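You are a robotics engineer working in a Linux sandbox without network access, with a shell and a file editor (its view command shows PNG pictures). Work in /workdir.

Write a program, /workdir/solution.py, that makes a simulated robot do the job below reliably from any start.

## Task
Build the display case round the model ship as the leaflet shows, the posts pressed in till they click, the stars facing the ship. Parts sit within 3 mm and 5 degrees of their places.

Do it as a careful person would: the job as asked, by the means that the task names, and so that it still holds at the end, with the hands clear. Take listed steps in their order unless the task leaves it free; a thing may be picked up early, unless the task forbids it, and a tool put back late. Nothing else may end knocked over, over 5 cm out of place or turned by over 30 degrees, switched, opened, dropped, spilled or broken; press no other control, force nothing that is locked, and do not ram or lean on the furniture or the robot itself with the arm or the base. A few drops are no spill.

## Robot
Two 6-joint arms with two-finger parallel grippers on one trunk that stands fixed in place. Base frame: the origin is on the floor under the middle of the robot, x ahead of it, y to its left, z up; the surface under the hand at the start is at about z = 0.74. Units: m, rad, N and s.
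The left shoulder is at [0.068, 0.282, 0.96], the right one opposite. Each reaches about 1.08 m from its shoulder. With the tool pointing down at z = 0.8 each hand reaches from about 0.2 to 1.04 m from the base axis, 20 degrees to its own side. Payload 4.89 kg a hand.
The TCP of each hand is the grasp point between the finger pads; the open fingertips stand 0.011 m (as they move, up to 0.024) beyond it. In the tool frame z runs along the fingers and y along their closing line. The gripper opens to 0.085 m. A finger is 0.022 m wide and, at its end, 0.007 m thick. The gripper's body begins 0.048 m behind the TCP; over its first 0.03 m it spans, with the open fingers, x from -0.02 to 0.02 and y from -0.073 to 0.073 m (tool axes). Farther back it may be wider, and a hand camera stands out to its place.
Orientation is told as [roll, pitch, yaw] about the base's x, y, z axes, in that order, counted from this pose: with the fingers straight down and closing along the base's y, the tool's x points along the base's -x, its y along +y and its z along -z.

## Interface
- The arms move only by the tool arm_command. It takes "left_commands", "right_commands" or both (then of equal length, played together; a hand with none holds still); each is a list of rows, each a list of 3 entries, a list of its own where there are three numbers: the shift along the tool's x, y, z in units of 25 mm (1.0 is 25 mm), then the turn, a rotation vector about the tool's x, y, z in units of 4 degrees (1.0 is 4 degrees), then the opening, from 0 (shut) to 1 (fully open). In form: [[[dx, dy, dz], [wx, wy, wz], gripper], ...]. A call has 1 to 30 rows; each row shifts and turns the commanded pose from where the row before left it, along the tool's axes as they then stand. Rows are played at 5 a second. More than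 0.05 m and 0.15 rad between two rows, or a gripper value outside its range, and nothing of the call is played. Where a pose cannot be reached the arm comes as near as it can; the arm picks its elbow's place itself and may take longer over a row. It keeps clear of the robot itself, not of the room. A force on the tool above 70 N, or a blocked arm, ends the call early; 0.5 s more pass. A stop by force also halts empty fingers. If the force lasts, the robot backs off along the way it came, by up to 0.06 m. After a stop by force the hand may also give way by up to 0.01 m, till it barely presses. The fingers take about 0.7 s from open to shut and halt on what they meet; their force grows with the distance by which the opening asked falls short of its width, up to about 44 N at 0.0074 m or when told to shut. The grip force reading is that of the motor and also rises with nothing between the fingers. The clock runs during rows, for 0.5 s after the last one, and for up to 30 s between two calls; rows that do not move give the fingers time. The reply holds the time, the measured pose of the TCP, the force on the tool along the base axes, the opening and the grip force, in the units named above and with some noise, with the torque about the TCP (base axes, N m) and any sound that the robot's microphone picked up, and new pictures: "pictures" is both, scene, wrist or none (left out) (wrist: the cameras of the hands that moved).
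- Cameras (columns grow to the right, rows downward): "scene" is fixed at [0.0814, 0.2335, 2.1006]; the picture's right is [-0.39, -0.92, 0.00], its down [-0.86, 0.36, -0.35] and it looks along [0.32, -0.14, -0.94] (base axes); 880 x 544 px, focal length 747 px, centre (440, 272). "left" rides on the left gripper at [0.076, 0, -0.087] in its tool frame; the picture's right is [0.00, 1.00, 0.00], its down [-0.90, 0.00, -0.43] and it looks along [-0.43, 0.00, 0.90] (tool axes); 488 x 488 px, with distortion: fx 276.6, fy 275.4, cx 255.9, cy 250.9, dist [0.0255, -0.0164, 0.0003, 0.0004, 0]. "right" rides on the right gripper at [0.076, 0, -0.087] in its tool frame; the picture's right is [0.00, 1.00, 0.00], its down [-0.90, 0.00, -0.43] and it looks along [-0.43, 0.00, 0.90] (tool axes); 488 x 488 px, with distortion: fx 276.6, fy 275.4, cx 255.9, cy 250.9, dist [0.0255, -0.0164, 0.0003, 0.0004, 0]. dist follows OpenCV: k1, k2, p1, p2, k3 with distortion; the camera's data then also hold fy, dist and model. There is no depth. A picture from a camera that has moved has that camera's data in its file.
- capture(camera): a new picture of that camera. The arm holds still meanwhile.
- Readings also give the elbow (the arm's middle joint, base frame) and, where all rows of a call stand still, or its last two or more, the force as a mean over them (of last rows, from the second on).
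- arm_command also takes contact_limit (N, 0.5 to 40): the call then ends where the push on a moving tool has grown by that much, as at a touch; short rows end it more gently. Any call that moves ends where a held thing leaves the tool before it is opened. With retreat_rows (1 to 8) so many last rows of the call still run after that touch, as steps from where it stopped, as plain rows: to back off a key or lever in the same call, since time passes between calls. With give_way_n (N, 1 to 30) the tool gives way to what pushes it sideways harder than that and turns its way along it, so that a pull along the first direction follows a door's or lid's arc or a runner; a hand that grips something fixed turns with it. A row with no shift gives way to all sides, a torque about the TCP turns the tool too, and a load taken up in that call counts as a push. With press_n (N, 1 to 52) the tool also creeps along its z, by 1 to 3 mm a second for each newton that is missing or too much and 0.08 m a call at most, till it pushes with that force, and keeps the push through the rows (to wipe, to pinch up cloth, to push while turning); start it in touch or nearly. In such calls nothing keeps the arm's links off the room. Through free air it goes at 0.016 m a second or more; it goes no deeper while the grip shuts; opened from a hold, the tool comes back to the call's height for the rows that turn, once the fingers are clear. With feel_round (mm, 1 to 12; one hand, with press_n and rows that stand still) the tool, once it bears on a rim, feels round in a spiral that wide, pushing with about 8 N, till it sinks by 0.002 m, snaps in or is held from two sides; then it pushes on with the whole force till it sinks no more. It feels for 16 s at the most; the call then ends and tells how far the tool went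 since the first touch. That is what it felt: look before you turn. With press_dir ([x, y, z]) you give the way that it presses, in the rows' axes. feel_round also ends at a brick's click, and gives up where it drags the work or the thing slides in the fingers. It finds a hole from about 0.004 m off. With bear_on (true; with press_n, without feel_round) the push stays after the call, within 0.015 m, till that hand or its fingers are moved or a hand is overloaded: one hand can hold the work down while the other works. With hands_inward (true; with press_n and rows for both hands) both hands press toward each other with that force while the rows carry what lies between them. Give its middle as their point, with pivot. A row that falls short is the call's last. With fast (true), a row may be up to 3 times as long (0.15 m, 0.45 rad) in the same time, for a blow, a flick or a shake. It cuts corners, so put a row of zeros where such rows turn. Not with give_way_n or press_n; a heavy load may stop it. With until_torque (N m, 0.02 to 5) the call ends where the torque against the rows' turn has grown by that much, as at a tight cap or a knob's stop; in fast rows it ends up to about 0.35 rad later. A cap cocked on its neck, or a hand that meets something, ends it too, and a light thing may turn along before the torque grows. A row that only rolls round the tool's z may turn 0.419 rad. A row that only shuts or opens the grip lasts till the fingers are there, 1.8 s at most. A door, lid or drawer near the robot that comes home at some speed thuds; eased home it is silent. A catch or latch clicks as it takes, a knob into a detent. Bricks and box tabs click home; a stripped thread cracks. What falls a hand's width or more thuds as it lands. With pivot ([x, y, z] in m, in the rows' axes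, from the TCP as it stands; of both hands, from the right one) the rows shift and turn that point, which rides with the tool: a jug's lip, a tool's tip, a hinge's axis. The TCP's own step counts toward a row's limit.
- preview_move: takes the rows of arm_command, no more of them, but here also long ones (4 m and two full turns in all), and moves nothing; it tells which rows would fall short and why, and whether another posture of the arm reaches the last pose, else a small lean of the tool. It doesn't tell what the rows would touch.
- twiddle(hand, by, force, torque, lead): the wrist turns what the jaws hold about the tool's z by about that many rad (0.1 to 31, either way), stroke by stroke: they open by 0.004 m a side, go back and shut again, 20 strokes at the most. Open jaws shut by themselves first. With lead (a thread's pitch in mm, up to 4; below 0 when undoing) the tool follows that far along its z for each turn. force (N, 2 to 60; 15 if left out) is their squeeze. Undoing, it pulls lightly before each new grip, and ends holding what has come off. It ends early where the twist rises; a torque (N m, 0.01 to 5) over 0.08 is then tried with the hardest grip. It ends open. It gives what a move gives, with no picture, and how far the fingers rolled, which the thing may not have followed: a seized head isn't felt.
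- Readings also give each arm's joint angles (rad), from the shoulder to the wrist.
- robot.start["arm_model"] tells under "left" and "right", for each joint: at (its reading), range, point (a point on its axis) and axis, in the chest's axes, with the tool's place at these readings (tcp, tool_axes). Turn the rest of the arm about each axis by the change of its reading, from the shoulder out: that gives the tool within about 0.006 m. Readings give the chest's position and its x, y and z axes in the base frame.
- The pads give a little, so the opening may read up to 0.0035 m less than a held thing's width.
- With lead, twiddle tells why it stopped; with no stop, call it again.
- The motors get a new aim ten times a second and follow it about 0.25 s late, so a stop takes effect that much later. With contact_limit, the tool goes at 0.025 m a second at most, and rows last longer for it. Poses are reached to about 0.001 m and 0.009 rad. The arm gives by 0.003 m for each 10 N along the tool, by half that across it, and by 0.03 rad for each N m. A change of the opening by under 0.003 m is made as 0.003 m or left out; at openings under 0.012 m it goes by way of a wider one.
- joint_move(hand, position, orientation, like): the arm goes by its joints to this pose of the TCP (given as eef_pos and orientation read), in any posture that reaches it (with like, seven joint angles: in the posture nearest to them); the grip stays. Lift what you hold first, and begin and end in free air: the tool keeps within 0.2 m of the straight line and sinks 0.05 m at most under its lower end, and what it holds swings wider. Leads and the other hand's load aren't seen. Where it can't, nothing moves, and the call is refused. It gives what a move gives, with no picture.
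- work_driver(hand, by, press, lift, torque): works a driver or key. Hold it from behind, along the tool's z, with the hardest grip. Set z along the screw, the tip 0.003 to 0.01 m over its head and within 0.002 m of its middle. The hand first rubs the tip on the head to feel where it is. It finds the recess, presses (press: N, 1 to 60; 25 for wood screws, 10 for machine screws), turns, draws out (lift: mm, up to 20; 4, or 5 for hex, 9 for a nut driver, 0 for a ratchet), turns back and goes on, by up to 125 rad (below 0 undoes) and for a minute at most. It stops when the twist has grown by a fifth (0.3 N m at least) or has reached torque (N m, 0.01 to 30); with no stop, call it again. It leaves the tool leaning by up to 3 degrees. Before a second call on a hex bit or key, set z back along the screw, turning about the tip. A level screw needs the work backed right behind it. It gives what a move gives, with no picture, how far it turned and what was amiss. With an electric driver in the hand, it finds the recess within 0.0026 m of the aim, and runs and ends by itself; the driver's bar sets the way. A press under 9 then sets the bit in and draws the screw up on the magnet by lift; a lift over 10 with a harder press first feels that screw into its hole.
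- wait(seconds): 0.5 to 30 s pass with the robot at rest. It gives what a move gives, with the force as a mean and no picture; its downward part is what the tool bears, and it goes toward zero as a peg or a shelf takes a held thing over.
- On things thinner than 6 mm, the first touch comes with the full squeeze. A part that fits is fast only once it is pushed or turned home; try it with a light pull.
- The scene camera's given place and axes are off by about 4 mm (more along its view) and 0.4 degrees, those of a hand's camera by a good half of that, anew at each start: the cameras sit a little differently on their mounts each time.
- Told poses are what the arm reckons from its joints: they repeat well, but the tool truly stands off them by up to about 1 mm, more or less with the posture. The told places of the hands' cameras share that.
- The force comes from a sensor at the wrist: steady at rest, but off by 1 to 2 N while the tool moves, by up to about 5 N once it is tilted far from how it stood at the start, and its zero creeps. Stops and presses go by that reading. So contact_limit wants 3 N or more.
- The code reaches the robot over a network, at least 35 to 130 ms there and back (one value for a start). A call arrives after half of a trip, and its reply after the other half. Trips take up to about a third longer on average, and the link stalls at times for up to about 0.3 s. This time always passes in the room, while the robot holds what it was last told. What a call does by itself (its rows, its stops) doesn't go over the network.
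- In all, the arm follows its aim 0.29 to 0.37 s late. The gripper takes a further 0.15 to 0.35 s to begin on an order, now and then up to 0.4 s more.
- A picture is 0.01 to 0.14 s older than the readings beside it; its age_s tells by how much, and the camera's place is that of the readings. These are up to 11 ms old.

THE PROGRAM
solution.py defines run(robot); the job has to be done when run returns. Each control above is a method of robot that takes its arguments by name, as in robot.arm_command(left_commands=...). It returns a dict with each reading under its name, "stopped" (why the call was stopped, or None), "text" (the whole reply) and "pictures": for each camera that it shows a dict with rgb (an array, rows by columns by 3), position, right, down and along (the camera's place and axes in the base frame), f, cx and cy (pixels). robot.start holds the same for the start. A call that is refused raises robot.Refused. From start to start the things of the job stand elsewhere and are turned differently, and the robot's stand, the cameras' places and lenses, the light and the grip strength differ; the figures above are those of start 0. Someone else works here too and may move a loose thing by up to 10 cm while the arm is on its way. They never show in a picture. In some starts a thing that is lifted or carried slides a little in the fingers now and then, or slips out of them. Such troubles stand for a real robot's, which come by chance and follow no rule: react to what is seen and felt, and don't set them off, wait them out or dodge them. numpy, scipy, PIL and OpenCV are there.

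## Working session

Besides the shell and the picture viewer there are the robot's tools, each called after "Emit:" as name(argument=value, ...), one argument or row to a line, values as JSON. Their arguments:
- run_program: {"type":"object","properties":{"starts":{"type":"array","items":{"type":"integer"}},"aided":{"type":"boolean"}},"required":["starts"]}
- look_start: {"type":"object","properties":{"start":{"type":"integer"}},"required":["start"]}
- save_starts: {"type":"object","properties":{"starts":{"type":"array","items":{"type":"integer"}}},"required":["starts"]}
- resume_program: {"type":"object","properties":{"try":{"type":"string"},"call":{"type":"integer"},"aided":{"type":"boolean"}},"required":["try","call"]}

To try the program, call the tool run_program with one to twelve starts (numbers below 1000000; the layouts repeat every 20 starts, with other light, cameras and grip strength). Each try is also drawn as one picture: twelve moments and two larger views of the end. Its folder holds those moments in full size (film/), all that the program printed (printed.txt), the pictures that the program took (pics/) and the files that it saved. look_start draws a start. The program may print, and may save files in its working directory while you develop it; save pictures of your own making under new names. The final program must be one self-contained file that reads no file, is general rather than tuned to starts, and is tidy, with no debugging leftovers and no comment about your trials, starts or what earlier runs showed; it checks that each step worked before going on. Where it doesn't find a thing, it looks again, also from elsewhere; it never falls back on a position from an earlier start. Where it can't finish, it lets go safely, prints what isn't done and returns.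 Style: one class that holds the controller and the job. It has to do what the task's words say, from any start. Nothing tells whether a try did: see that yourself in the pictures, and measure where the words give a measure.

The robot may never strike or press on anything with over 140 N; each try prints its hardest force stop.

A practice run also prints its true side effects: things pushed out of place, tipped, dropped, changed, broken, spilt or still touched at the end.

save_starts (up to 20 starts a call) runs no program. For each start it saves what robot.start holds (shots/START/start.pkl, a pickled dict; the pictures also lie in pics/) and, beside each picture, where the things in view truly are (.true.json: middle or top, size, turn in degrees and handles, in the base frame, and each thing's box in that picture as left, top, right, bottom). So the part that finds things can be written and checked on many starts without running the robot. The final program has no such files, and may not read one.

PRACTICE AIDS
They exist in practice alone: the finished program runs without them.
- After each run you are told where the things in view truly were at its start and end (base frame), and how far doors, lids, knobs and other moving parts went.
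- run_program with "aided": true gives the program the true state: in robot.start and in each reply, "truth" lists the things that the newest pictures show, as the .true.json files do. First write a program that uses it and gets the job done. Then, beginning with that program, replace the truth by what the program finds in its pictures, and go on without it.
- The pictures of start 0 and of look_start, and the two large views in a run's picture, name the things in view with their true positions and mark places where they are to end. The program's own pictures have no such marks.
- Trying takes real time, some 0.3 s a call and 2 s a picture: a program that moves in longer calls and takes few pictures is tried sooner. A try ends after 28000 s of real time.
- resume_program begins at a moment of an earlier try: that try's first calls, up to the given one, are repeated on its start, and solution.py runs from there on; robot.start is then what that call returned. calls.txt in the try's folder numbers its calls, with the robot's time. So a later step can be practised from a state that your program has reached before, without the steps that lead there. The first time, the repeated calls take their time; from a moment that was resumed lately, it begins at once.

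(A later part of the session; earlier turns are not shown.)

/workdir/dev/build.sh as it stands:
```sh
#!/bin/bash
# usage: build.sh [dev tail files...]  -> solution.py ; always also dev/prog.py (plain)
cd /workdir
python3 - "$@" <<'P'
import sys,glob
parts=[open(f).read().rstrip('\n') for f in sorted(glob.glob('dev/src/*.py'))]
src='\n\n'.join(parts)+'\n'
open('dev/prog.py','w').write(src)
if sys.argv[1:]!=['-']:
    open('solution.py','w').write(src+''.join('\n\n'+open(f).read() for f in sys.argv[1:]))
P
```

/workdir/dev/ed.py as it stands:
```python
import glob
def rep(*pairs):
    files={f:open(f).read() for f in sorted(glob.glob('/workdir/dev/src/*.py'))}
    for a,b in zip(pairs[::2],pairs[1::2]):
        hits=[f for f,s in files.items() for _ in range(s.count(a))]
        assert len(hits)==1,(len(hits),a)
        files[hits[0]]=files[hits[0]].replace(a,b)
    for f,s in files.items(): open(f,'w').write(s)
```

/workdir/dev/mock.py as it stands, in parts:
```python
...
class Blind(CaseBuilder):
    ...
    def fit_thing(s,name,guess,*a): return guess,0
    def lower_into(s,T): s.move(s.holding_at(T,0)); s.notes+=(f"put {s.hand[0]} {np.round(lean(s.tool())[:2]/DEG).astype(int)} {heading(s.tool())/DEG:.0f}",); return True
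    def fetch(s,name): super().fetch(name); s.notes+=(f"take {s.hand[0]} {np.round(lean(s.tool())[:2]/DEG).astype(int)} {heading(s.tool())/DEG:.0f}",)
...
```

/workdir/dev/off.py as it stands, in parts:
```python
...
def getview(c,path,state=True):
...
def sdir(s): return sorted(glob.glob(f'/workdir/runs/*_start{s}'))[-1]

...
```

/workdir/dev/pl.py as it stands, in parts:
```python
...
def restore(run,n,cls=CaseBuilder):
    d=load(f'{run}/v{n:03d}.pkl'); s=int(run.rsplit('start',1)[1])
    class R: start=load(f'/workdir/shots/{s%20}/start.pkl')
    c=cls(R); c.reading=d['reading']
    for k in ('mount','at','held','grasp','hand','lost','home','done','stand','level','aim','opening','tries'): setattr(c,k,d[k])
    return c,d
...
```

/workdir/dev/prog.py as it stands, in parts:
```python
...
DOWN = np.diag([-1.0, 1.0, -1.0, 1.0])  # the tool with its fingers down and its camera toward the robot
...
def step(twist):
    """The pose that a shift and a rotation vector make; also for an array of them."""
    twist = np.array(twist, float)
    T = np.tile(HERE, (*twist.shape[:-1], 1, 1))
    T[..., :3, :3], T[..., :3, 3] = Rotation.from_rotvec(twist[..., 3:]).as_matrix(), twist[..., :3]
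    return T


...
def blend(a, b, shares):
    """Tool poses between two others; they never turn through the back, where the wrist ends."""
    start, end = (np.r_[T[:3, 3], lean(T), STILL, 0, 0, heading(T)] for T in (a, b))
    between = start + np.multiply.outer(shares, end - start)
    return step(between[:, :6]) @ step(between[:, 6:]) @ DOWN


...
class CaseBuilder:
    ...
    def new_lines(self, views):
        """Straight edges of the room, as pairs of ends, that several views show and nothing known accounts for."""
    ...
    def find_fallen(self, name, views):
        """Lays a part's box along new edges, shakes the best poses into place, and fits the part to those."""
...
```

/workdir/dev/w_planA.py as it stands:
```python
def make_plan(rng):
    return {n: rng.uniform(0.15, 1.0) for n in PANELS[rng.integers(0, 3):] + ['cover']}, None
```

```bash
cd /workdir/dev; python3 - <<'E'
from ed import rep
rep("return step(between[:, :6]) @ step(between[:, 6:]) @ DOWN","return step(between[..., :6]) @ step(between[..., 6:]) @ DOWN")
s=open('mock.py').read().replace("def lower_into(s,T):","def lower_into(s,T,feel):").replace(""":.0f}",); return True""",""":.0f}",); return 0""")
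open('mock.py','w').write(s)
E
./build.sh -; (OMP_NUM_THREADS=1 python3 mock.py 0 > m0.txt 2>&1 & OMP_NUM_THREADS=1 python3 mock.py 1 > m1.txt 2>&1; wait); cat m0.txt m1.txt | cut -c1-560
```

```text
0 [0.514 0.368] ('take l [0 0] 3', 'put l [0 0] 90', 'take l [0 0] -0', 'put l [0 0] -0', 'take r [0 0] 0', 'put r [0 0] 0', 'take r [0 0] 0', 'put r [0 0] 0', 'take r [0 0] 0', 'put r [0 0] 0', 'take l [0 0] -90', 'put l [0 0] -90', 'take l [0 0] -90', 'put l [0 0] 0', 'take l [0 0] -90', 'put l [0 0] 0', 'take l [0 0] -90', 'put l [0 0] -90', 'take r [0 0] 0', 'put r [0 0] 0')  10 rows 831 ik 0.0001 4.9s
2 [0.521 0.019] ('take l [0 0] -21', 'put l [0 0] 90', 'take l [0 0] -0', 'put l [0 0] -0', 'take r [0 0] -0', 'put r [0 0] -0', 'take r [0 0] -0', 'put r [0 0] -0', 'take r [0 0] -0', 'put r [0 0] -0', 'take l [0 0] -90', 'put l [0 0] -90', 'take l [0 0] -90', 'put l [0 0] 0', 'take l [0 0] -90', 'put l [0 0] 0', 'take l [0 0] -90', 'put l [0 0] -90', 'take r [0 0] -0', 'put r [0 0] -0')  10 rows 840 ik 0.0001 4.9s
4 [0.826 0.412] ('take l [0 0] -78', 'put l [0 0] 90')  1 rows 130 ik 0.0001 1.2s
6 [0.636 0.307] ('take l [0 0] -28', 'put l [0 0] 90')  1 rows 122 ik 0.0000 0.7s
8 [0.68  0.422] ('take l [0 0] 69', 'put l [0 0] -90')  1 rows 130 ik 0.0000 0.9s
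10 [0.718 0.362] ('take l [0 0] -19', 'put l [0 0] 90')  1 rows 119 ik 0.0001 0.8s
12 [0.962 0.467] ('take l [11 -9] -3', 'put l [-8  0] -90')  1 rows 138 ik 0.0001 10.9s
14 [0.448 0.233] ('take l [0 0] -61', 'put l [0 0] 90')  1 rows 124 ik 0.0001 0.7s
16 [0.753 0.396] ('take l [0 0] 9', 'put l [0 0] 90')  1 rows 121 ik 0.0001 1.1s
18 [0.728 0.384] ('take l [0 0] -20', 'put l [0 0] -90')  1 rows 118 ik 0.0001 0.8s
1 [0.662 0.339] ('take l [0 0] -98', 'put l [0 0] 90', 'take l [0 0] -0', 'put l [0 0] -0', 'take r [0 0] -0', 'put r [0 0] -0', 'take r [0 0] -0', 'put r [0 0] -0', 'take r [0 0] -0', 'put r [0 0] -0', 'take l [0 0] -90', 'put l [0 0] -90', 'take l [0 0] -90', 'put l [0 0] 0', 'take l [0 0] -90', 'put l [0 0] 0', 'take l [0 0] -90', 'put l [0 0] -90', 'take r [0 0] -0', 'put r [0 0] -0')  10 rows 871 ik 0.0001 5.3s
3 [0.639 0.436] ('take l [0 0] -24', 'put l [0 0] 90')  1 rows 118 ik 0.0001 1.0s
5 [0.891 0.457] ('take l [ 7 -4] 56', 'put l [-8  0] -90')  1 rows 132 ik 0.0001 1.3s
7 [0.628 0.098] ('take l [0 0] 46', 'put l [0 0] 90')  1 rows 100 ik 0.0001 0.4s
9 [0.69  0.381] ('take l [0 0] -13', 'put l [0 0] -90')  1 rows 118 ik 0.0000 1.2s
11 [0.764 0.501] ('take l [15  6] -67', 'put l [16  0] -90')  1 rows 129 ik 0.0001 1.8s
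13 [0.685 0.358] ('take l [0 0] 61', 'put l [0 0] 90')  1 rows 119 ik 0.0000 0.7s
15 [0.664 0.436] ('take l [0 0] -77', 'put l [0 0] -90')  1 rows 125 ik 0.0001 0.9s
17 [0.603 0.455] ('take l [  1 -16] 5', 'put l [16  0] 90')  1 rows 119 ik 0.0001 1.0s
19 [0.688 0.439] ('take l [6 5] -48', 'put l [8 0] -90')  1 rows 121 ik 0.0001 0.9s
```

```bash
cd /workdir/dev; python3 - <<'E'
from ed import rep
rep("part['looks'], 0.03))","part['looks'], spare))",
"        can_take = functools","        spare = 0.03 / self.fumbles\n        can_take = functools")
E
./build.sh dev/w_log.py dev/w_drop.py dev/w_planA.py
```

```text
(no output)
```

Emit:
run_program(
  starts=[160,161,162,166,167,169,170,173,174,176],
  aided=true,
)

```text
start 160: the program ran to its end; ended at 1678 s after 615 calls; force stops 0; side effects: none; picture: runs/018_start160/film.png
truly, at the start (base frame, m): model ship middle [0.506, 0.368, 0.764], turned -177.0 degrees; short clear panel middle [0.553, 0.225, 0.794], turned -90.0 degrees; short clear panel middle [0.603, 0.225, 0.794], turned -90.0 degrees; long clear panel middle [0.653, 0.225, 0.794], turned -90.0 degrees; starry panel middle [0.703, 0.225, 0.794], turned -90.0 degrees; clear cover middle [0.678, -0.25, 0.772], turned -90.0 degrees; corner post middle [0.528, -0.165, 0.808], turned -90.0 degrees; corner post middle [0.528, -0.225, 0.808], turned -90.0 degrees; corner post middle [0.528, -0.285, 0.808], turned -90.0 degrees; corner post middle [0.528, -0.345, 0.808], turned -90.0 degrees; black plinth middle [0.623, 0.0, 0.774], turned -90.0 degrees; project board middle [0.628, 0.0, 0.756], turned -90.0 degrees; leaflet middle [0.883, 0.0, 0.873], turned -90.0 degrees
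truly, at the end (base frame, m): model ship middle [0.624, -0.008, 0.806], turned -90.0 degrees; short clear panel middle [0.623, 0.086, 0.818], turned 0.0 degrees; short clear panel middle [0.625, -0.086, 0.818], turned 0.0 degrees; long clear panel middle [0.643, 0.149, 0.823], turned -51.0 degrees; starry panel middle [0.68, 0.001, 0.818], turned -90.0 degrees; clear cover middle [0.678, -0.25, 0.772], turned -90.0 degrees; corner post middle [0.68, 0.086, 0.817], turned -90.0 degrees; corner post middle [0.568, 0.086, 0.817], turned -90.0 degrees; corner post middle [0.68, -0.086, 0.817], turned -89.0 degrees; corner post middle [0.568, -0.086, 0.817], turned -90.0 degrees
454 s: the left panel was dropped (forced)
568 s: the left panel was set down for a new grip
703 s: the front panel was dropped (forced)
760 s: the front panel lies where no hand can take it
825 s: the front panel lies where no hand can take it
890 s: the front panel lies where no hand can take it
957 s: the front panel lies where no hand can take it
1024 s: the front panel lies where no hand can take it
1093 s: the front panel lies where no hand can take it
1178 s: the front panel lies where no hand can take it
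1279 s: the front panel lies where no hand can take it
1356 s: the front panel lies where no hand can take it
1432 s: the front panel lies where no hand can take it
1508 s: the front panel lies where no hand can take it
1584 s: the front panel lies where no hand can take it
1662 s: the front panel lies where no hand can take it
Not done: front panel, cover

start 161: the program ran to its end; ended at 1216 s after 485 calls; force stops 0; side effects: none; picture: runs/018_start161/film.png
truly, at the start (base frame, m): model ship middle [0.663, 0.347, 0.764], turned 82.0 degrees; short clear panel middle [0.703, 0.225, 0.794], turned -90.0 degrees; short clear panel middle [0.753, 0.225, 0.794], turned -90.0 degrees; long clear panel middle [0.803, 0.225, 0.794], turned -90.0 degrees; starry panel middle [0.853, 0.225, 0.794], turned -90.0 degrees; clear cover middle [0.828, -0.25, 0.772], turned -90.0 degrees; corner post middle [0.678, -0.165, 0.808], turned -90.0 degrees; corner post middle [0.678, -0.225, 0.808], turned -90.0 degrees; corner post middle [0.678, -0.285, 0.808], turned -90.0 degrees; corner post middle [0.678, -0.345, 0.808], turned -90.0 degrees; black plinth middle [0.773, 0.0, 0.774], turned -90.0 degrees; project board middle [0.778, 0.0, 0.756], turned -90.0 degrees
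truly, at the end (base frame, m): model ship middle [0.774, -0.007, 0.806], turned -90.0 degrees; short clear panel middle [0.703, 0.225, 0.794], turned -90.0 degrees; short clear panel middle [0.769, 0.102, 0.784], turned -74.0 degrees; long clear panel middle [0.803, 0.225, 0.794], turned -89.0 degrees; starry panel middle [0.83, 0.001, 0.818], turned -90.0 degrees; clear cover middle [0.828, -0.25, 0.772], turned -90.0 degrees; corner post middle [0.829, 0.087, 0.817], turned -90.0 degrees; corner post middle [0.717, 0.087, 0.817], turned -90.0 degrees; corner post middle [0.83, -0.085, 0.817], turned -90.0 degrees; corner post middle [0.718, -0.085, 0.817], turned -90.0 degrees
377 s: the right panel was dropped (forced)
433 s: the right panel lies where no hand can take it
497 s: the right panel lies where no hand can take it
561 s: the right panel lies where no hand can take it
624 s: the right panel lies where no hand can take it
687 s: the right panel lies where no hand can take it
748 s: the right panel lies where no hand can take it
811 s: the right panel lies where no hand can take it
873 s: the right panel lies where no hand can take it
936 s: the right panel lies where no hand can take it
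1001 s: the right panel lies where no hand can take it
1063 s: the right panel lies where no hand can take it
1138 s: the right panel lies where no hand can take it
1202 s: the right panel lies where no hand can take it
Not done: right panel, left panel, front panel, cover

start 162: the program did not end by itself; ended at 1074 s after 425 calls; force stops 0; side effects: none; picture: runs/018_start162/film.png
truly, at the start (base frame, m): model ship middle [0.513, 0.022, 0.755], turned 159.0 degrees; short clear panel middle [0.653, 0.225, 0.794], turned -90.0 degrees; short clear panel middle [0.703, 0.225, 0.794], turned -90.0 degrees; long clear panel middle [0.753, 0.225, 0.794], turned -90.0 degrees; starry panel middle [0.803, 0.225, 0.794], turned -90.0 degrees; clear cover middle [0.778, -0.25, 0.772], turned -90.0 degrees; corner post middle [0.628, -0.165, 0.808], turned -90.0 degrees; corner post middle [0.628, -0.225, 0.808], turned -90.0 degrees; corner post middle [0.628, -0.285, 0.808], turned -90.0 degrees; corner post middle [0.628, -0.345, 0.808], turned -90.0 degrees; black plinth middle [0.723, 0.0, 0.774], turned -90.0 degrees; project board middle [0.728, 0.0, 0.756], turned -90.0 degrees; leaflet middle [0.983, 0.0, 0.873], turned -90.0 degrees
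truly, at the end (base frame, m): model ship middle [0.724, -0.008, 0.806], turned -90.0 degrees; short clear panel middle [0.653, 0.225, 0.794], turned -90.0 degrees; short clear panel middle [0.703, 0.225, 0.794], turned -90.0 degrees; long clear panel middle [0.753, 0.225, 0.794], turned -90.0 degrees; starry panel middle [0.845, 0.185, 0.763], turned -90.0 degrees; clear cover middle [0.778, -0.25, 0.772], turned -90.0 degrees; corner post middle [0.78, 0.086, 0.817], turned -90.0 degrees; corner post middle [0.668, 0.086, 0.817], turned -90.0 degrees; corner post middle [0.78, -0.086, 0.817], turned -90.0 degrees; corner post middle [0.668, -0.086, 0.817], turned -90.0 degrees; black plinth middle [0.724, 0.0, 0.774], turned -90.0 degrees; project board middle [0.728, 0.0, 0.756], turned -90.0 degrees; leaflet middle [0.983, 0.0, 0.873], turned -90.0 degrees
322 s: the starry panel was dropped (forced)
378 s: the starry panel lies where no hand can take it
446 s: the starry panel lies where no hand can take it
511 s: the starry panel lies where no hand can take it
578 s: the starry panel lies where no hand can take it
643 s: the starry panel lies where no hand can take it
709 s: the starry panel lies where no hand can take it
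773 s: the starry panel lies where no hand can take it
838 s: the starry panel lies where no hand can take it
903 s: the starry panel lies where no hand can take it
969 s: the starry panel lies where no hand can take it
1036 s: the starry panel lies where no hand can take it

start 166: the program ran to its end; ended at 1201 s after 460 calls; force stops 0; side effects: none; picture: runs/018_start166/film.png
truly, at the start (base frame, m): model ship middle [0.628, 0.311, 0.764], turned 152.0 degrees; short clear panel middle [0.703, 0.225, 0.794], turned -90.0 degrees; short clear panel middle [0.753, 0.225, 0.794], turned -90.0 degrees; long clear panel middle [0.803, 0.225, 0.794], turned -90.0 degrees; starry panel middle [0.853, 0.225, 0.794], turned -90.0 degrees; clear cover middle [0.828, -0.25, 0.772], turned -90.0 degrees; corner post middle [0.678, -0.165, 0.808], turned -90.0 degrees; corner post middle [0.678, -0.225, 0.808], turned -90.0 degrees; corner post middle [0.678, -0.285, 0.808], turned -90.0 degrees; corner post middle [0.678, -0.345, 0.808], turned -90.0 degrees; black plinth middle [0.773, 0.0, 0.774], turned -90.0 degrees; project board middle [0.778, 0.0, 0.756], turned -90.0 degrees
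truly, at the end (base frame, m): model ship middle [0.774, -0.008, 0.806], turned -90.0 degrees; short clear panel middle [0.703, 0.225, 0.794], turned -90.0 degrees; short clear panel middle [0.753, 0.225, 0.794], turned -90.0 degrees; long clear panel middle [0.803, 0.225, 0.794], turned -90.0 degrees; starry panel middle [0.888, 0.102, 0.765], turned -85.0 degrees; clear cover middle [0.828, -0.25, 0.772], turned -90.0 degrees; corner post middle [0.831, 0.086, 0.817], turned -90.0 degrees; corner post middle [0.719, 0.087, 0.817], turned -90.0 degrees; corner post middle [0.83, -0.086, 0.817], turned -91.0 degrees; corner post middle [0.718, -0.085, 0.817], turned -90.0 degrees
338 s: the starry panel was dropped (forced)
389 s: the starry panel lies where no hand can take it
455 s: the starry panel lies where no hand can take it
522 s: the starry panel lies where no hand can take it
588 s: the starry panel lies where no hand can take it
653 s: the starry panel lies where no hand can take it
718 s: the starry panel lies where no hand can take it
781 s: the starry panel lies where no hand can take it
846 s: the starry panel lies where no hand can take it
912 s: the starry panel lies where no hand can take it
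976 s: the starry panel lies where no hand can take it
1043 s: the starry panel lies where no hand can take it
1120 s: the starry panel lies where no hand can take it
1187 s: the starry panel lies where no hand can take it
Not done: starry panel, right panel, left panel, front panel, cover

start 167: the program ran to its end; ended at 1231 s after 475 calls; force stops 0; side effects: none; picture: runs/018_start167/film.png
truly, at the start (base frame, m): model ship middle [0.622, 0.092, 0.764], turned -134.0 degrees; short clear panel middle [0.703, 0.225, 0.794], turned -90.0 degrees; short clear panel middle [0.753, 0.225, 0.794], turned -90.0 degrees; long clear panel middle [0.803, 0.225, 0.794], turned -90.0 degrees; starry panel middle [0.853, 0.225, 0.794], turned -90.0 degrees; clear cover middle [0.828, -0.25, 0.772], turned -90.0 degrees; corner post middle [0.678, -0.165, 0.808], turned -90.0 degrees; corner post middle [0.678, -0.225, 0.808], turned -90.0 degrees; corner post middle [0.678, -0.285, 0.808], turned -90.0 degrees; corner post middle [0.678, -0.345, 0.808], turned -90.0 degrees; black plinth middle [0.773, 0.0, 0.774], turned -90.0 degrees; project board middle [0.778, 0.0, 0.756], turned -90.0 degrees
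truly, at the end (base frame, m): model ship middle [0.773, -0.008, 0.806], turned -90.0 degrees; short clear panel middle [0.538, 0.101, 0.741], turned 158.0 degrees; short clear panel middle [0.753, 0.225, 0.794], turned -90.0 degrees; long clear panel middle [0.803, 0.225, 0.794], turned -90.0 degrees; starry panel middle [0.829, 0.0, 0.818], turned -90.0 degrees; clear cover middle [0.828, -0.25, 0.772], turned -90.0 degrees; corner post middle [0.83, 0.086, 0.817], turned -90.0 degrees; corner post middle [0.718, 0.087, 0.817], turned -90.0 degrees; corner post middle [0.829, -0.086, 0.817], turned -90.0 degrees; corner post middle [0.717, -0.085, 0.817], turned -90.0 degrees
194 s: the front left post did not go in
374 s: the right panel was dropped (forced)
430 s: the right panel lies where no hand can take it
496 s: the right panel lies where no hand can take it
562 s: the right panel lies where no hand can take it
628 s: the right panel lies where no hand can take it
692 s: the right panel lies where no hand can take it
755 s: the right panel lies where no hand can take it
818 s: the right panel lies where no hand can take it
882 s: the right panel lies where no hand can take it
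947 s: the right panel lies where no hand can take it
1012 s: the right panel lies where no hand can take it
1076 s: the right panel lies where no hand can take it
1152 s: the right panel lies where no hand can take it
1216 s: the right panel lies where no hand can take it
Not done: right panel, left panel, front panel, cover

start 169: the program ran to its end; ended at 571 s after 270 calls; force stops 0; side effects: none; picture: runs/018_start169/film.png
truly, at the start (base frame, m): model ship middle [0.698, 0.379, 0.764], turned -13.0 degrees; short clear panel middle [0.703, 0.225, 0.794], turned -90.0 degrees; short clear panel middle [0.753, 0.225, 0.794], turned -90.0 degrees; long clear panel middle [0.803, 0.225, 0.794], turned -90.0 degrees; starry panel middle [0.853, 0.225, 0.794], turned -90.0 degrees; clear cover middle [0.828, -0.25, 0.772], turned -90.0 degrees; corner post middle [0.678, -0.165, 0.808], turned -90.0 degrees; corner post middle [0.678, -0.225, 0.808], turned -90.0 degrees; corner post middle [0.678, -0.285, 0.808], turned -90.0 degrees; corner post middle [0.678, -0.345, 0.808], turned -90.0 degrees; black plinth middle [0.773, 0.0, 0.774], turned -90.0 degrees; project board middle [0.778, 0.0, 0.756], turned -90.0 degrees
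truly, at the end (base frame, m): model ship middle [0.772, -0.008, 0.806], turned -92.0 degrees; short clear panel middle [0.703, 0.225, 0.794], turned -90.0 degrees; short clear panel middle [0.771, -0.125, 0.767], turned -90.0 degrees; long clear panel middle [0.803, 0.225, 0.794], turned -90.0 degrees; starry panel middle [0.828, -0.001, 0.818], turned -91.0 degrees; clear cover middle [0.828, -0.251, 0.772], turned -90.0 degrees; corner post middle [0.829, 0.085, 0.817], turned -91.0 degrees; corner post middle [0.717, 0.086, 0.817], turned -91.0 degrees; corner post middle [0.827, -0.087, 0.817], turned -91.0 degrees; corner post middle [0.715, -0.086, 0.817], turned -91.0 degrees
306 s: the front right post did not go in
355 s: the starry panel was dropped (forced)
494 s: the right panel was dropped (forced)
551 s: the right panel lies where no hand can take it
551 s: no clear way
551 s: no clear way
551 s: no clear way
551 s: no clear way
551 s: no clear way
551 s: no clear way
551 s: no clear way
551 s: no clear way
551 s: no clear way
551 s: no clear way
551 s: no clear way
551 s: no clear way
Not done: right panel, left panel, front panel, cover

start 170: the program ran to its end; ended at 1291 s after 500 calls; force stops 0; side effects: none; picture: runs/018_start170/film.png
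truly, at the start (base frame, m): model ship middle [0.71, 0.365, 0.764], turned 161.0 degrees; short clear panel middle [0.703, 0.225, 0.794], turned -90.0 degrees; short clear panel middle [0.753, 0.225, 0.794], turned -90.0 degrees; long clear panel middle [0.803, 0.225, 0.794], turned -90.0 degrees; starry panel middle [0.853, 0.225, 0.794], turned -90.0 degrees; clear cover middle [0.828, -0.25, 0.772], turned -90.0 degrees; corner post middle [0.678, -0.165, 0.808], turned -90.0 degrees; corner post middle [0.678, -0.225, 0.808], turned -90.0 degrees; corner post middle [0.678, -0.285, 0.808], turned -90.0 degrees; corner post middle [0.678, -0.345, 0.808], turned -90.0 degrees; black plinth middle [0.773, 0.0, 0.774], turned -90.0 degrees; project board middle [0.778, 0.0, 0.756], turned -90.0 degrees
truly, at the end (base frame, m): model ship middle [0.774, -0.008, 0.806], turned -90.0 degrees; short clear panel middle [0.703, 0.225, 0.794], turned -90.0 degrees; short clear panel middle [0.753, 0.225, 0.794], turned -90.0 degrees; long clear panel middle [0.803, 0.225, 0.794], turned -90.0 degrees; starry panel middle [0.895, 0.162, 0.763], turned -90.0 degrees; clear cover middle [0.828, -0.25, 0.772], turned -90.0 degrees; corner post middle [0.829, 0.086, 0.817], turned -90.0 degrees; corner post middle [0.717, 0.086, 0.817], turned -90.0 degrees; corner post middle [0.83, -0.086, 0.817], turned -90.0 degrees; corner post middle [0.718, -0.086, 0.817], turned -90.0 degrees
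164 s: the back left post is not in its place
428 s: the starry panel was dropped (forced)
486 s: the starry panel lies where no hand can take it
551 s: the starry panel lies where no hand can take it
616 s: the starry panel lies where no hand can take it
681 s: the starry panel lies where no hand can take it
746 s: the starry panel lies where no hand can take it
809 s: the starry panel lies where no hand can take it
873 s: the starry panel lies where no hand can take it
938 s: the starry panel lies where no hand can take it
1003 s: the starry panel lies where no hand can take it
1069 s: the starry panel lies where no hand can take it
1146 s: the starry panel lies where no hand can take it
1213 s: the starry panel lies where no hand can take it
1277 s: the starry panel lies where no hand can take it
Not done: starry panel, right panel, left panel, front panel, cover

start 173: the program ran to its end; ended at 1360 s after 511 calls; force stops 0; side effects: none; picture: runs/018_start173/film.png
truly, at the start (base frame, m): model ship middle [0.681, 0.351, 0.764], turned -119.0 degrees; short clear panel middle [0.703, 0.225, 0.794], turned -90.0 degrees; short clear panel middle [0.753, 0.225, 0.794], turned -90.0 degrees; long clear panel middle [0.803, 0.225, 0.794], turned -90.0 degrees; starry panel middle [0.853, 0.225, 0.794], turned -90.0 degrees; clear cover middle [0.828, -0.25, 0.772], turned -90.0 degrees; corner post middle [0.678, -0.165, 0.808], turned -90.0 degrees; corner post middle [0.678, -0.225, 0.808], turned -90.0 degrees; corner post middle [0.678, -0.285, 0.808], turned -90.0 degrees; corner post middle [0.678, -0.345, 0.808], turned -90.0 degrees; black plinth middle [0.773, 0.0, 0.774], turned -90.0 degrees; project board middle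 [0.778, 0.0, 0.756], turned -90.0 degrees
truly, at the end (base frame, m): model ship middle [0.773, -0.008, 0.806], turned -90.0 degrees; short clear panel middle [0.703, 0.225, 0.794], turned -90.0 degrees; short clear panel middle [0.645, -0.011, 0.75], turned 0.0 degrees; long clear panel middle [0.803, 0.225, 0.794], turned -90.0 degrees; starry panel middle [0.829, 0.0, 0.818], turned -90.0 degrees; clear cover middle [0.828, -0.25, 0.772], turned -90.0 degrees; corner post middle [0.829, 0.086, 0.817], turned -90.0 degrees; corner post middle [0.717, 0.086, 0.817], turned -90.0 degrees; corner post middle [0.829, -0.086, 0.817], turned -91.0 degrees; corner post middle [0.717, -0.086, 0.817], turned -90.0 degrees
330 s: the starry panel was dropped (forced)
474 s: the right panel was dropped (forced)
525 s: the right panel lies where no hand can take it
591 s: the right panel lies where no hand can take it
656 s: the right panel lies where no hand can take it
719 s: the right panel lies where no hand can take it
782 s: the right panel lies where no hand can take it
846 s: the right panel lies where no hand can take it
910 s: the right panel lies where no hand can take it
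975 s: the right panel lies where no hand can take it
1040 s: the right panel lies where no hand can take it
1104 s: the right panel lies where no hand can take it
1177 s: the right panel lies where no hand can take it
1272 s: the right panel lies where no hand can take it
1346 s: the right panel lies where no hand can take it
Not done: right panel, left panel, front panel, cover

start 174: the program ran to its end; ended at 1184 s after 467 calls; force stops 0; side effects: none; picture: runs/018_start174/film.png
truly, at the start (base frame, m): model ship middle [0.444, 0.24, 0.761], turned 119.0 degrees; short clear panel middle [0.553, 0.225, 0.794], turned -90.0 degrees; short clear panel middle [0.603, 0.225, 0.794], turned -90.0 degrees; long clear panel middle [0.653, 0.225, 0.794], turned -90.0 degrees; starry panel middle [0.703, 0.225, 0.794], turned -90.0 degrees; clear cover middle [0.678, -0.25, 0.772], turned -90.0 degrees; corner post middle [0.528, -0.165, 0.808], turned -90.0 degrees; corner post middle [0.528, -0.225, 0.808], turned -90.0 degrees; corner post middle [0.528, -0.285, 0.808], turned -90.0 degrees; corner post middle [0.528, -0.345, 0.808], turned -90.0 degrees; black plinth middle [0.623, 0.0, 0.774], turned -90.0 degrees; project board middle [0.628, 0.0, 0.756], turned -90.0 degrees
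truly, at the end (base frame, m): model ship middle [0.624, -0.008, 0.806], turned -90.0 degrees; short clear panel middle [0.553, 0.225, 0.794], turned -90.0 degrees; short clear panel middle [0.603, 0.225, 0.794], turned -90.0 degrees; long clear panel middle [0.652, 0.225, 0.794], turned -90.0 degrees; starry panel middle [0.677, 0.223, 0.808], turned -90.0 degrees; clear cover middle [0.678, -0.25, 0.772], turned -90.0 degrees; corner post middle [0.68, 0.086, 0.817], turned -90.0 degrees; corner post middle [0.568, 0.086, 0.817], turned -90.0 degrees; corner post middle [0.68, -0.086, 0.817], turned -89.0 degrees; corner post middle [0.568, -0.086, 0.817], turned -90.0 degrees
342 s: the starry panel was dropped (forced)
399 s: the starry panel lies where no hand can take it
464 s: the starry panel lies where no hand can take it
529 s: the starry panel lies where no hand can take it
593 s: the starry panel lies where no hand can take it
656 s: the starry panel lies where no hand can take it
719 s: the starry panel lies where no hand can take it
781 s: the starry panel lies where no hand can take it
842 s: the starry panel lies where no hand can take it
906 s: the starry panel lies where no hand can take it
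969 s: the starry panel lies where no hand can take it
1034 s: the starry panel lies where no hand can take it
1096 s: the starry panel lies where no hand can take it
1170 s: the starry panel lies where no hand can take it
Not done: starry panel, right panel, left panel, front panel, cover

start 176: the program ran to its end; ended at 1875 s after 671 calls; force stops 0; side effects: none; picture: runs/018_start176/film.png
truly, at the start (base frame, m): model ship middle [0.745, 0.395, 0.764], turned -171.0 degrees; short clear panel middle [0.603, 0.225, 0.794], turned -90.0 degrees; short clear panel middle [0.653, 0.225, 0.794], turned -90.0 degrees; long clear panel middle [0.703, 0.225, 0.794], turned -90.0 degrees; starry panel middle [0.753, 0.225, 0.794], turned -90.0 degrees; clear cover middle [0.728, -0.25, 0.772], turned -90.0 degrees; corner post middle [0.578, -0.165, 0.808], turned -90.0 degrees; corner post middle [0.578, -0.225, 0.808], turned -90.0 degrees; corner post middle [0.578, -0.285, 0.808], turned -90.0 degrees; corner post middle [0.578, -0.345, 0.808], turned -90.0 degrees; black plinth middle [0.673, 0.0, 0.774], turned -90.0 degrees; project board middle [0.678, 0.0, 0.756], turned -90.0 degrees
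truly, at the end (base frame, m): model ship middle [0.673, -0.009, 0.806], turned -90.0 degrees; short clear panel middle [0.603, 0.238, 0.794], turned -90.0 degrees; short clear panel middle [0.653, 0.225, 0.794], turned -90.0 degrees; long clear panel middle [0.703, 0.225, 0.794], turned -90.0 degrees; starry panel middle [0.73, -0.001, 0.818], turned -90.0 degrees; clear cover middle [0.728, -0.25, 0.772], turned -90.0 degrees; corner post middle [0.729, 0.086, 0.817], turned -90.0 degrees; corner post middle [0.617, 0.085, 0.817], turned -90.0 degrees; corner post middle [0.73, -0.086, 0.817], turned -90.0 degrees; corner post middle [0.618, -0.087, 0.817], turned -90.0 degrees
315 s: the starry panel was dropped (forced)
450 s: the right panel was dropped (forced)
575 s: the right panel lies where no hand can take it
705 s: the right panel lies where no hand can take it
856 s: the right panel is not where it was
926 s: the right panel is not where it was
1065 s: the right panel is not where it was
1132 s: the right panel is not where it was
1251 s: the right panel is not where it was
1343 s: the right panel is not where it was
1428 s: the right panel is not where it was
1520 s: the right panel is not where it was
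1608 s: the right panel is not where it was
1776 s: the right panel is not where it was
1868 s: the right panel is not where it was
Not done: right panel, left panel, front panel, cover
```

```bash
cd /workdir/runs; ls 018_start162 | grep -v pkl; tail -5 018_start162/printed.txt; tail -3 018_start162/log.txt | cut -c1-200; tail -3 018_start162/calls.txt; du -sh . ; df -h /workdir | tail -1; echo; awk '$1>160 && $1<215' 018_start167/log.txt | cut -c1-190; echo; awk '$1>280 && $1<325' 018_start169/log.txt | cut -c1-190; echo;  awk '$1>125 && $1<235' 018_start170/log.txt | cut -c1-190
```

```text
calls.txt
film
film.png
log.txt
pics
printed.txt
solution.py
773 s: the starry panel lies where no hand can take it
838 s: the starry panel lies where no hand can take it
903 s: the starry panel lies where no hand can take it
969 s: the starry panel lies where no hand can take it
1036 s: the starry panel lies where no hand can take it
1035.6 c412 v142 == fetch starry panel
1035.6 c412 v142 !! the starry panel lies where no hand can take it
1035.6 c412 v142 LOST starry panel [([0.845, 0.185, 0.763], -90.0, 110)]
423 1067.5 s arm_command
424 1073.1 s arm_command
425 1074.2 s arm_command
7.0G	.
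/dev/vda        252G  8.5G   73G  11% /

 163.4 c80 v22 plinth q 0.97 moved [-0.5 0.0 -0.0 0.0 0.0 -0.0]
 163.4 c80 v22 locate back left post q 0.92 moved [-0.1 -0.0 -0.0 0.0 0.0 -0.1] err [-1.0 -0.4 -0.3] yaw -0.2 tilt 0.0/0
 163.4 c80 v22 locate ship q 0.90 moved [0.3 -0.1 1.5 0.5 -0.2 0.0] err [-0.9 -0.3 0.6] yaw -0.0 tilt 0.5/0
 163.4 c80 v22 == fetch front left post
 175.1 c84 v23 locate front left post q 0.92 moved [-0.0 -1.0 0.8 -0.3 0.3 0.2] err [-0.6 -1.1 1.7] yaw 0.1 tilt 0.4/0
 183.4 c89 v23 fetched front left post w [15.9] F 39.0 right lean [-0.4 0.4] yaw 0 hold [0.1 -0.0 80.8] err [-0.9 -1.1 1.6] yaw 0.0 tilt 0.5/0
 188.0 c91 v24 in hand q 0.87 right lean [0.1 0.3] yaw -0 slid [0.3 -0.1 0.1 -0.0 -0.2 0.0] err [-0.0 -0.5 1.2] yaw 0.0 tilt 0.1/0
 188.0 c91 v24 plinth q 0.96 moved [1.0 -0.9 0.0 0.0 0.0 0.1]
 192.2 c93 v24 lowered False [0.0 0.2 10.8 0.1 0.0 0.0] F [0.7, 0.0, -0.5]
 194.0 c94 v24 !! the front left post did not go in
 196.7 c96 v25 in hand q 0.79 right lean [0.1 0.3] yaw -0 slid [0.0 -0.1 0.0 -0.0 -0.0 -0.0] err [0.1 -1.0 1.0] yaw 0.0 tilt 0.1/0
 196.7 c96 v25 plinth q 0.96 moved [0.4 0.2 0.0 0.0 0.0 -0.1]
 201.4 c98 v25 lowered True [-0.1 -0.1 2.2 0.1 -0.0 0.2] F [0.5, 0.0, 1.1]
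 202.9 c99 v25 press 8  [717.4 85.3 857.8] [-0.8, -0.6, 8.2] False
 204.4 c100 v25 press 14  [717.5 85.4 857.7] [-1.8, -1.3, 13.6] False
 206.0 c101 v25 press 20  [717.8 85.5 857.6] [-2.5, -2.0, 20.5] False
 207.5 c102 v25   heard snap None tcp [717.9 85.3 856.4]
 207.5 c102 v25 press 26  [717.9 85.3 856.4] [-3.3, -1.4, 24.6] True
 207.5 c102 v25 let go [0.9 0.1 0.7 0.1 -0.3 0.2]

 286.2 c153 v29 locate front right post q 0.84 moved [1.3 2.0 -0.6 0.3 -0.1 0.6] err [-0.1 0.4 0.3] yaw 0.5 tilt 0.4/0
 295.5 c159 v29 fetched front right post w [16.0] F 28.7 right lean [0.5 0.0] yaw 1 hold [-0.0 -0.0 81.6] err [-0.4 0.5 -0.2] yaw 0.6 tilt 0.5/0
 299.9 c161 v30 in hand q 0.89 right lean [0.0 0.2] yaw -0 slid [-0.1 -0.1 0.6 -0.0 0.1 0.0] err [-0.5 -0.3 0.2] yaw 0.6 tilt 0.3/0
 299.9 c161 v30 plinth q 0.91 moved [0.5 -0.8 0.0 0.0 0.0 0.1]
 304.1 c163 v30 lowered False [-0.4 -0.1 10.1 0.1 0.3 0.2] F [0.9, -0.1, 0.8]
 305.8 c164 v30 !! the front right post did not go in
 308.5 c166 v31 in hand q 0.89 right lean [0.1 -0.3] yaw -0 slid [0.1 0.0 -0.1 0.0 -0.1 -0.0] err [-0.6 -0.0 0.2] yaw 0.6 tilt 0.2/0
 308.5 c166 v31 plinth q 0.91 moved [-0.8 0.4 -0.0 0.0 0.0 -0.2]
 313.3 c168 v31 lowered True [0.6 -0.0 1.2 0.1 -0.2 -0.2] F [0.6, -0.6, 2.0]
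 314.9 c169 v31 press 8  [715.0 -85.6 853.1] [-0.2, -0.8, 7.7] False
 316.4 c170 v31 press 14  [715.2 -85.5 852.9] [-1.4, -1.2, 13.4] False
 317.9 c171 v31   heard snap None tcp [715.2 -85.7 851.8]
 317.9 c171 v31 press 20  [715.2 -85.7 851.8] [-1.0, -2.0, 19.4] True
 317.9 c171 v31 let go [1.2 -0.2 -0.2 -0.0 -0.4 -0.1]

 130.0 c60 v20 locate back left post q 0.79 moved [0.4 -0.2 0.0 0.0 0.0 -0.1] err [0.4 -0.4 0.0] yaw -0.2 tilt 0.0/0
 139.8 c66 v20 fetched back left post w [15.8] F 31.5 left lean [-0.3 0.0] yaw -0 hold [0.1 0.0 81.4] err [0.4 -0.9 16.8] yaw -0.1 tilt 0.3/0
 145.2 c68 v21 in hand q 0.60 left lean [-0.0 -0.2] yaw -0 slid [-0.3 0.0 -17.3 0.0 0.1 -0.0] err [0.8 0.2 -0.5] yaw -0.2 tilt 0.1/1
 145.2 c68 v21 plinth q 0.93 moved [0.0 0.7 0.0 0.0 0.0 -0.1]
 150.5 c71 v21 lowered False [0.5 -0.2 0.7 -0.1 -0.1 0.0] F [-1.0, 0.1, 0.5]
 152.1 c72 v21 press 8  [829.9 85.8 872.6] [-1.9, 0.6, 8.4] False
 153.6 c73 v21 press 14  [829.7 85.8 872.5] [-2.1, 1.1, 13.5] False
 155.2 c74 v21   heard snap None tcp [829.7 85.9 871.6]
 155.2 c74 v21 press 20  [829.7 85.9 871.6] [-1.7, 0.4, 19.6] True
 155.2 c74 v21 let go [0.6 -0.2 -0.4 -0.0 -0.2 0.0]
 164.4 c80 v22 plinth q 0.95 moved [0.2 -0.5 -0.0 0.0 0.0 0.1]
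 164.4 c80 v22 locate back left post q 0.90 moved [2.7 1.8 -0.5 0.0 0.6 -0.9] err [3.6 1.4 -1.5] yaw -1.0 tilt 0.6/0
 164.4 c80 v22 !! the back left post is not in its place
 164.4 c80 v22 LOST back left post [([0.829, 0.086, 0.817], -90.0, 0), ([0.678, -0.225, 0.808], -90.0, 0), ([0.678, -0.285, 0.808], -90.0, 0), ([0.678, -0.345, 0.808], -90.0, 0)]
 216.9 c102 v32 FOUND back left post q 0.77 4 views, on board [50.9 86.1 24.4 -0.2 -0.0 -89.7] err [0.6 -0.2 -0.6] yaw 0.1 tilt 0.2/0
 233.8 c107 v32 press 8  [829.3 85.8 888.9] [-1.5, 1.7, 8.1] False
```

```bash
cd /workdir/dev; ls ../runs/018_start162/v*.pkl | tail -2; free -g | head -2; cat /sys/fs/cgroup/memory.max 2>/dev/null; cat > t1.py <<'E'
from pl import *
import resource
run=sdir(162); n=len(glob.glob(run+'/v*.pkl')); c,d=restore(run,n); name='starry panel'
views=[getview(c,f'{run}/v{j:03d}.pkl',False) for j in range(n-5,n+1)]
mem=lambda:resource.getrusage(resource.RUSAGE_SELF).ru_maxrss//1024
print(n,d['calls'],mem()); c.at.pop(name,None); t0=time.time(); L=c.new_lines(views); print(len(L),mem(),time.time()-t0)
T=c.find_fallen(name,views); print(T is not None,mem(),time.time()-t0)
E
OMP_NUM_THREADS=1 python3 t1.py
```

```text
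../runs/018_start162/v147.pkl
../runs/018_start162/v148.pkl
               total        used        free      shared  buff/cache   available
Mem:               3           0           3           0           0           3
148 425 142
30 616 3.7421116828918457
True 691 11.909603595733643
```

```bash
cd /workdir/runs; for s in 160 161 162 166 167 169 170 173 174 176; do echo "--- $s"; grep -E "DROP|FOUND|fetched .*panel|LOST .*panel" 018_start$s/log.txt | awk '/DROP/{n=0;p=1} p&&n++<4' | sed 's/on board//' | cut -c8-190; done
```

```text
--- 160
c231 v38 DROP left panel share 0.44 at [-55.7 186.4 165.0]
c231 v38 LOST left panel [([0.62, 0.166, 0.818], -92.0, 55), ([0.625, -0.086, 0.818], 0.0, 0)]
c254 v48 FOUND left panel q 0.69 4 views,  [-25.2 198.7 43.1 50.6 21.8 9.1] err [0.5 0.1 -0.4] yaw 19.3 tilt 55.0/55
c263 v49 fetched left panel w [2.9] F 31.3 left lean [18.5 20.5] yaw -76 hold [0.0 36.1 82.1] err [-0.3 -0.0 -0.4] yaw 19.4 tilt 54.9/55
c327 v64 DROP front panel share 0.72 at [-23.8 97.0 165.0]
c327 v64 LOST front panel [([0.643, 0.149, 0.823], -51.0, 102)]
c350 v74 FOUND front panel q 0.74 4 views,  [52.1 172.1 64.0 -1.8 -81.6 54.3] err [-0.3 -0.0 -1.0] yaw 64.7 tilt 77.9/102
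c350 v74 LOST front panel [([0.643, 0.149, 0.823], -51.0, 102)]
--- 161
c197 v35 DROP right panel share 0.43 at [-19.3 136.2 165.0]
c197 v35 LOST right panel [([0.703, 0.225, 0.794], -90.0, 0), ([0.755, 0.098, 0.809], -85.0, 39)]
c220 v45 FOUND right panel q 0.76 4 views,  [32.9 112.3 24.3 2.6 -75.6 20.4] err [0.1 -0.3 0.4] yaw 32.4 tilt 75.1/75
c220 v45 LOST right panel [([0.703, 0.225, 0.794], -90.0, 0), ([0.769, 0.102, 0.784], -74.0, 75)]
--- 162
c169 v32 DROP starry panel share 0.48 at [71.4 193.6 165.0]
c169 v32 LOST starry panel [([0.845, 0.185, 0.763], -90.0, 110)]
c192 v42 FOUND starry panel q 0.90 4 views,  [74.4 185.4 29.7 0.1 110.4 0.1] err [-0.4 -1.1 -0.1] yaw -0.5 tilt 110.4/110
c192 v42 LOST starry panel [([0.845, 0.185, 0.763], -90.0, 110)]
--- 166
c174 v32 DROP starry panel share 0.74 at [59.0 64.9 165.0]
c174 v32 LOST starry panel [([0.887, 0.102, 0.765], -84.0, 105)]
c195 v41 FOUND starry panel q 0.78 4 views,  [68.3 98.4 27.8 -1.7 106.7 6.5] err [1.4 -0.3 -1.6] yaw -12.6 tilt 106.6/105
c195 v41 LOST starry panel [([0.888, 0.102, 0.765], -85.0, 105)]
--- 167
c187 v36 DROP right panel share 0.74 at [-25.3 3.7 165.0]
c187 v36 LOST right panel [([0.538, 0.101, 0.741], 158.0, 90), ([0.753, 0.225, 0.794], -90.0, 0)]
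c210 v46 FOUND right panel q 0.84 4 views,  [-258.4 59.7 -8.5 -52.5 78.1 52.7] err [-1.2 0.4 -0.6] yaw -2.0 tilt 89.7/90
c210 v46 LOST right panel [([0.538, 0.101, 0.741], 158.0, 90), ([0.753, 0.225, 0.794], -90.0, 0)]
--- 169
c190 v33 DROP starry panel share 0.58 at [64.0 131.3 165.0]
c190 v33 LOST starry panel [([0.841, 0.149, 0.818], -91.0, 3)]
c213 v43 FOUND starry panel q 0.91 4 views,  [65.8 149.7 24.5 -0.2 -2.6 -0.9] err [-0.2 -0.7 0.0] yaw 0.1 tilt 2.6/3
c222 v44 fetched starry panel w [2.8] F 24.1 left lean [-0.3 -2.7] yaw -91 hold [-0.0 0.6 75.6] err [-1.0 -0.8 -0.1] yaw 0.3 tilt 2.7/3
c246 v47 DROP right panel share 0.60 at [-15.8 69.8 165.0]
c246 v47 LOST right panel [([0.703, 0.225, 0.794], -90.0, 0), ([0.772, -0.108, 0.772], -92.0, 89)]
c269 v57 FOUND right panel q 0.81 4 views,  [-52.1 -123.8 19.3 13.6 88.8 12.6] err [-1.3 -0.9 1.2] yaw 88.0 tilt 89.6/90
c269 v57 LOST right panel [([0.703, 0.225, 0.794], -90.0, 0), ([0.771, -0.125, 0.767], -90.0, 90)]
--- 170
c212 v43 DROP starry panel share 0.60 at [64.4 129.6 165.0]
c212 v43 LOST starry panel [([0.895, 0.162, 0.763], -90.0, 110)]
c235 v53 FOUND starry panel q 0.67 4 views,  [75.7 162.2 30.1 0.0 111.6 -0.0] err [1.3 -0.4 -1.5] yaw -0.1 tilt 111.6/110
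c235 v53 LOST starry panel [([0.895, 0.162, 0.763], -90.0, 110)]
--- 173
c167 v32 DROP starry panel share 0.41 at [74.5 225.7 165.0]
c167 v32 LOST starry panel [([0.853, 0.241, 0.794], -90.0, 1)]
c190 v42 FOUND starry panel q 0.79 4 views,  [72.7 240.9 -0.7 -0.2 0.9 -0.0] err [-1.3 -1.9 -1.9] yaw -0.3 tilt 0.9/0
c202 v43 fetched starry panel w [2.8] F 24.1 left lean [-0.4 0.4] yaw -90 hold [0.0 -0.2 76.4] err [-0.1 -1.7 -1.7] yaw -0.0 tilt 0.4/0
c225 v46 DROP right panel share 0.83 at [-7.8 -40.9 165.0]
c225 v46 LOST right panel [([0.703, 0.225, 0.794], -90.0, 0), ([0.65, -0.01, 0.758], 3.0, 91)]
c246 v55 FOUND right panel q 0.65 4 views,  [-133.3 34.1 2.0 68.7 -67.8 70.5] err [-0.6 -0.7 1.0] yaw -1.7 tilt 88.5/90
c246 v55 LOST right panel [([0.703, 0.225, 0.794], -90.0, 0), ([0.645, -0.011, 0.75], 0.0, 90)]
--- 174
c179 v32 DROP starry panel share 0.27 at [75.0 225.6 136.1]
c179 v32 LOST starry panel [([0.677, 0.223, 0.808], -90.0, 37)]
c202 v42 FOUND starry panel q 0.94 4 views,  [76.0 223.3 22.9 57.1 0.3 -170.7] err [0.1 0.2 -0.2] yaw -0.1 tilt 37.0/37
c202 v42 LOST starry panel [([0.677, 0.223, 0.808], -90.0, 37)]
--- 176
c170 v32 DROP starry panel share 0.17 at [74.1 225.0 78.1]
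c170 v32 LOST starry panel [([0.753, 0.225, 0.794], -90.0, 0)]
c193 v42 FOUND starry panel q 0.89 4 views,  [74.8 225.3 0.3 0.2 -0.1 -0.1] err [0.2 0.1 -0.2] yaw -0.1 tilt 0.2/0
c202 v43 fetched starry panel w [2.9] F 32.0 left lean [-0.0 0.1] yaw -90 hold [0.0 -0.3 76.0] err [0.1 0.1 -0.6] yaw 0.0 tilt 0.2/0
c224 v46 DROP right panel share 0.23 at [-74.9 224.9 165.0]
c224 v46 LOST right panel [([0.603, 0.238, 0.794], -90.0, 1), ([0.653, 0.225, 0.794], -90.0, 0)]
c273 v68 FOUND right panel q 0.54 4 views,  [-61.4 475.1 -9.7 -1.1 -90.0 1.3] err [-30.6 237.2 -55.2] yaw 88.8 tilt 90.0/0
c273 v68 LOST right panel [([0.603, 0.238, 0.794], -90.0, 0), ([0.653, 0.225, 0.794], -90.0, 0)]
```

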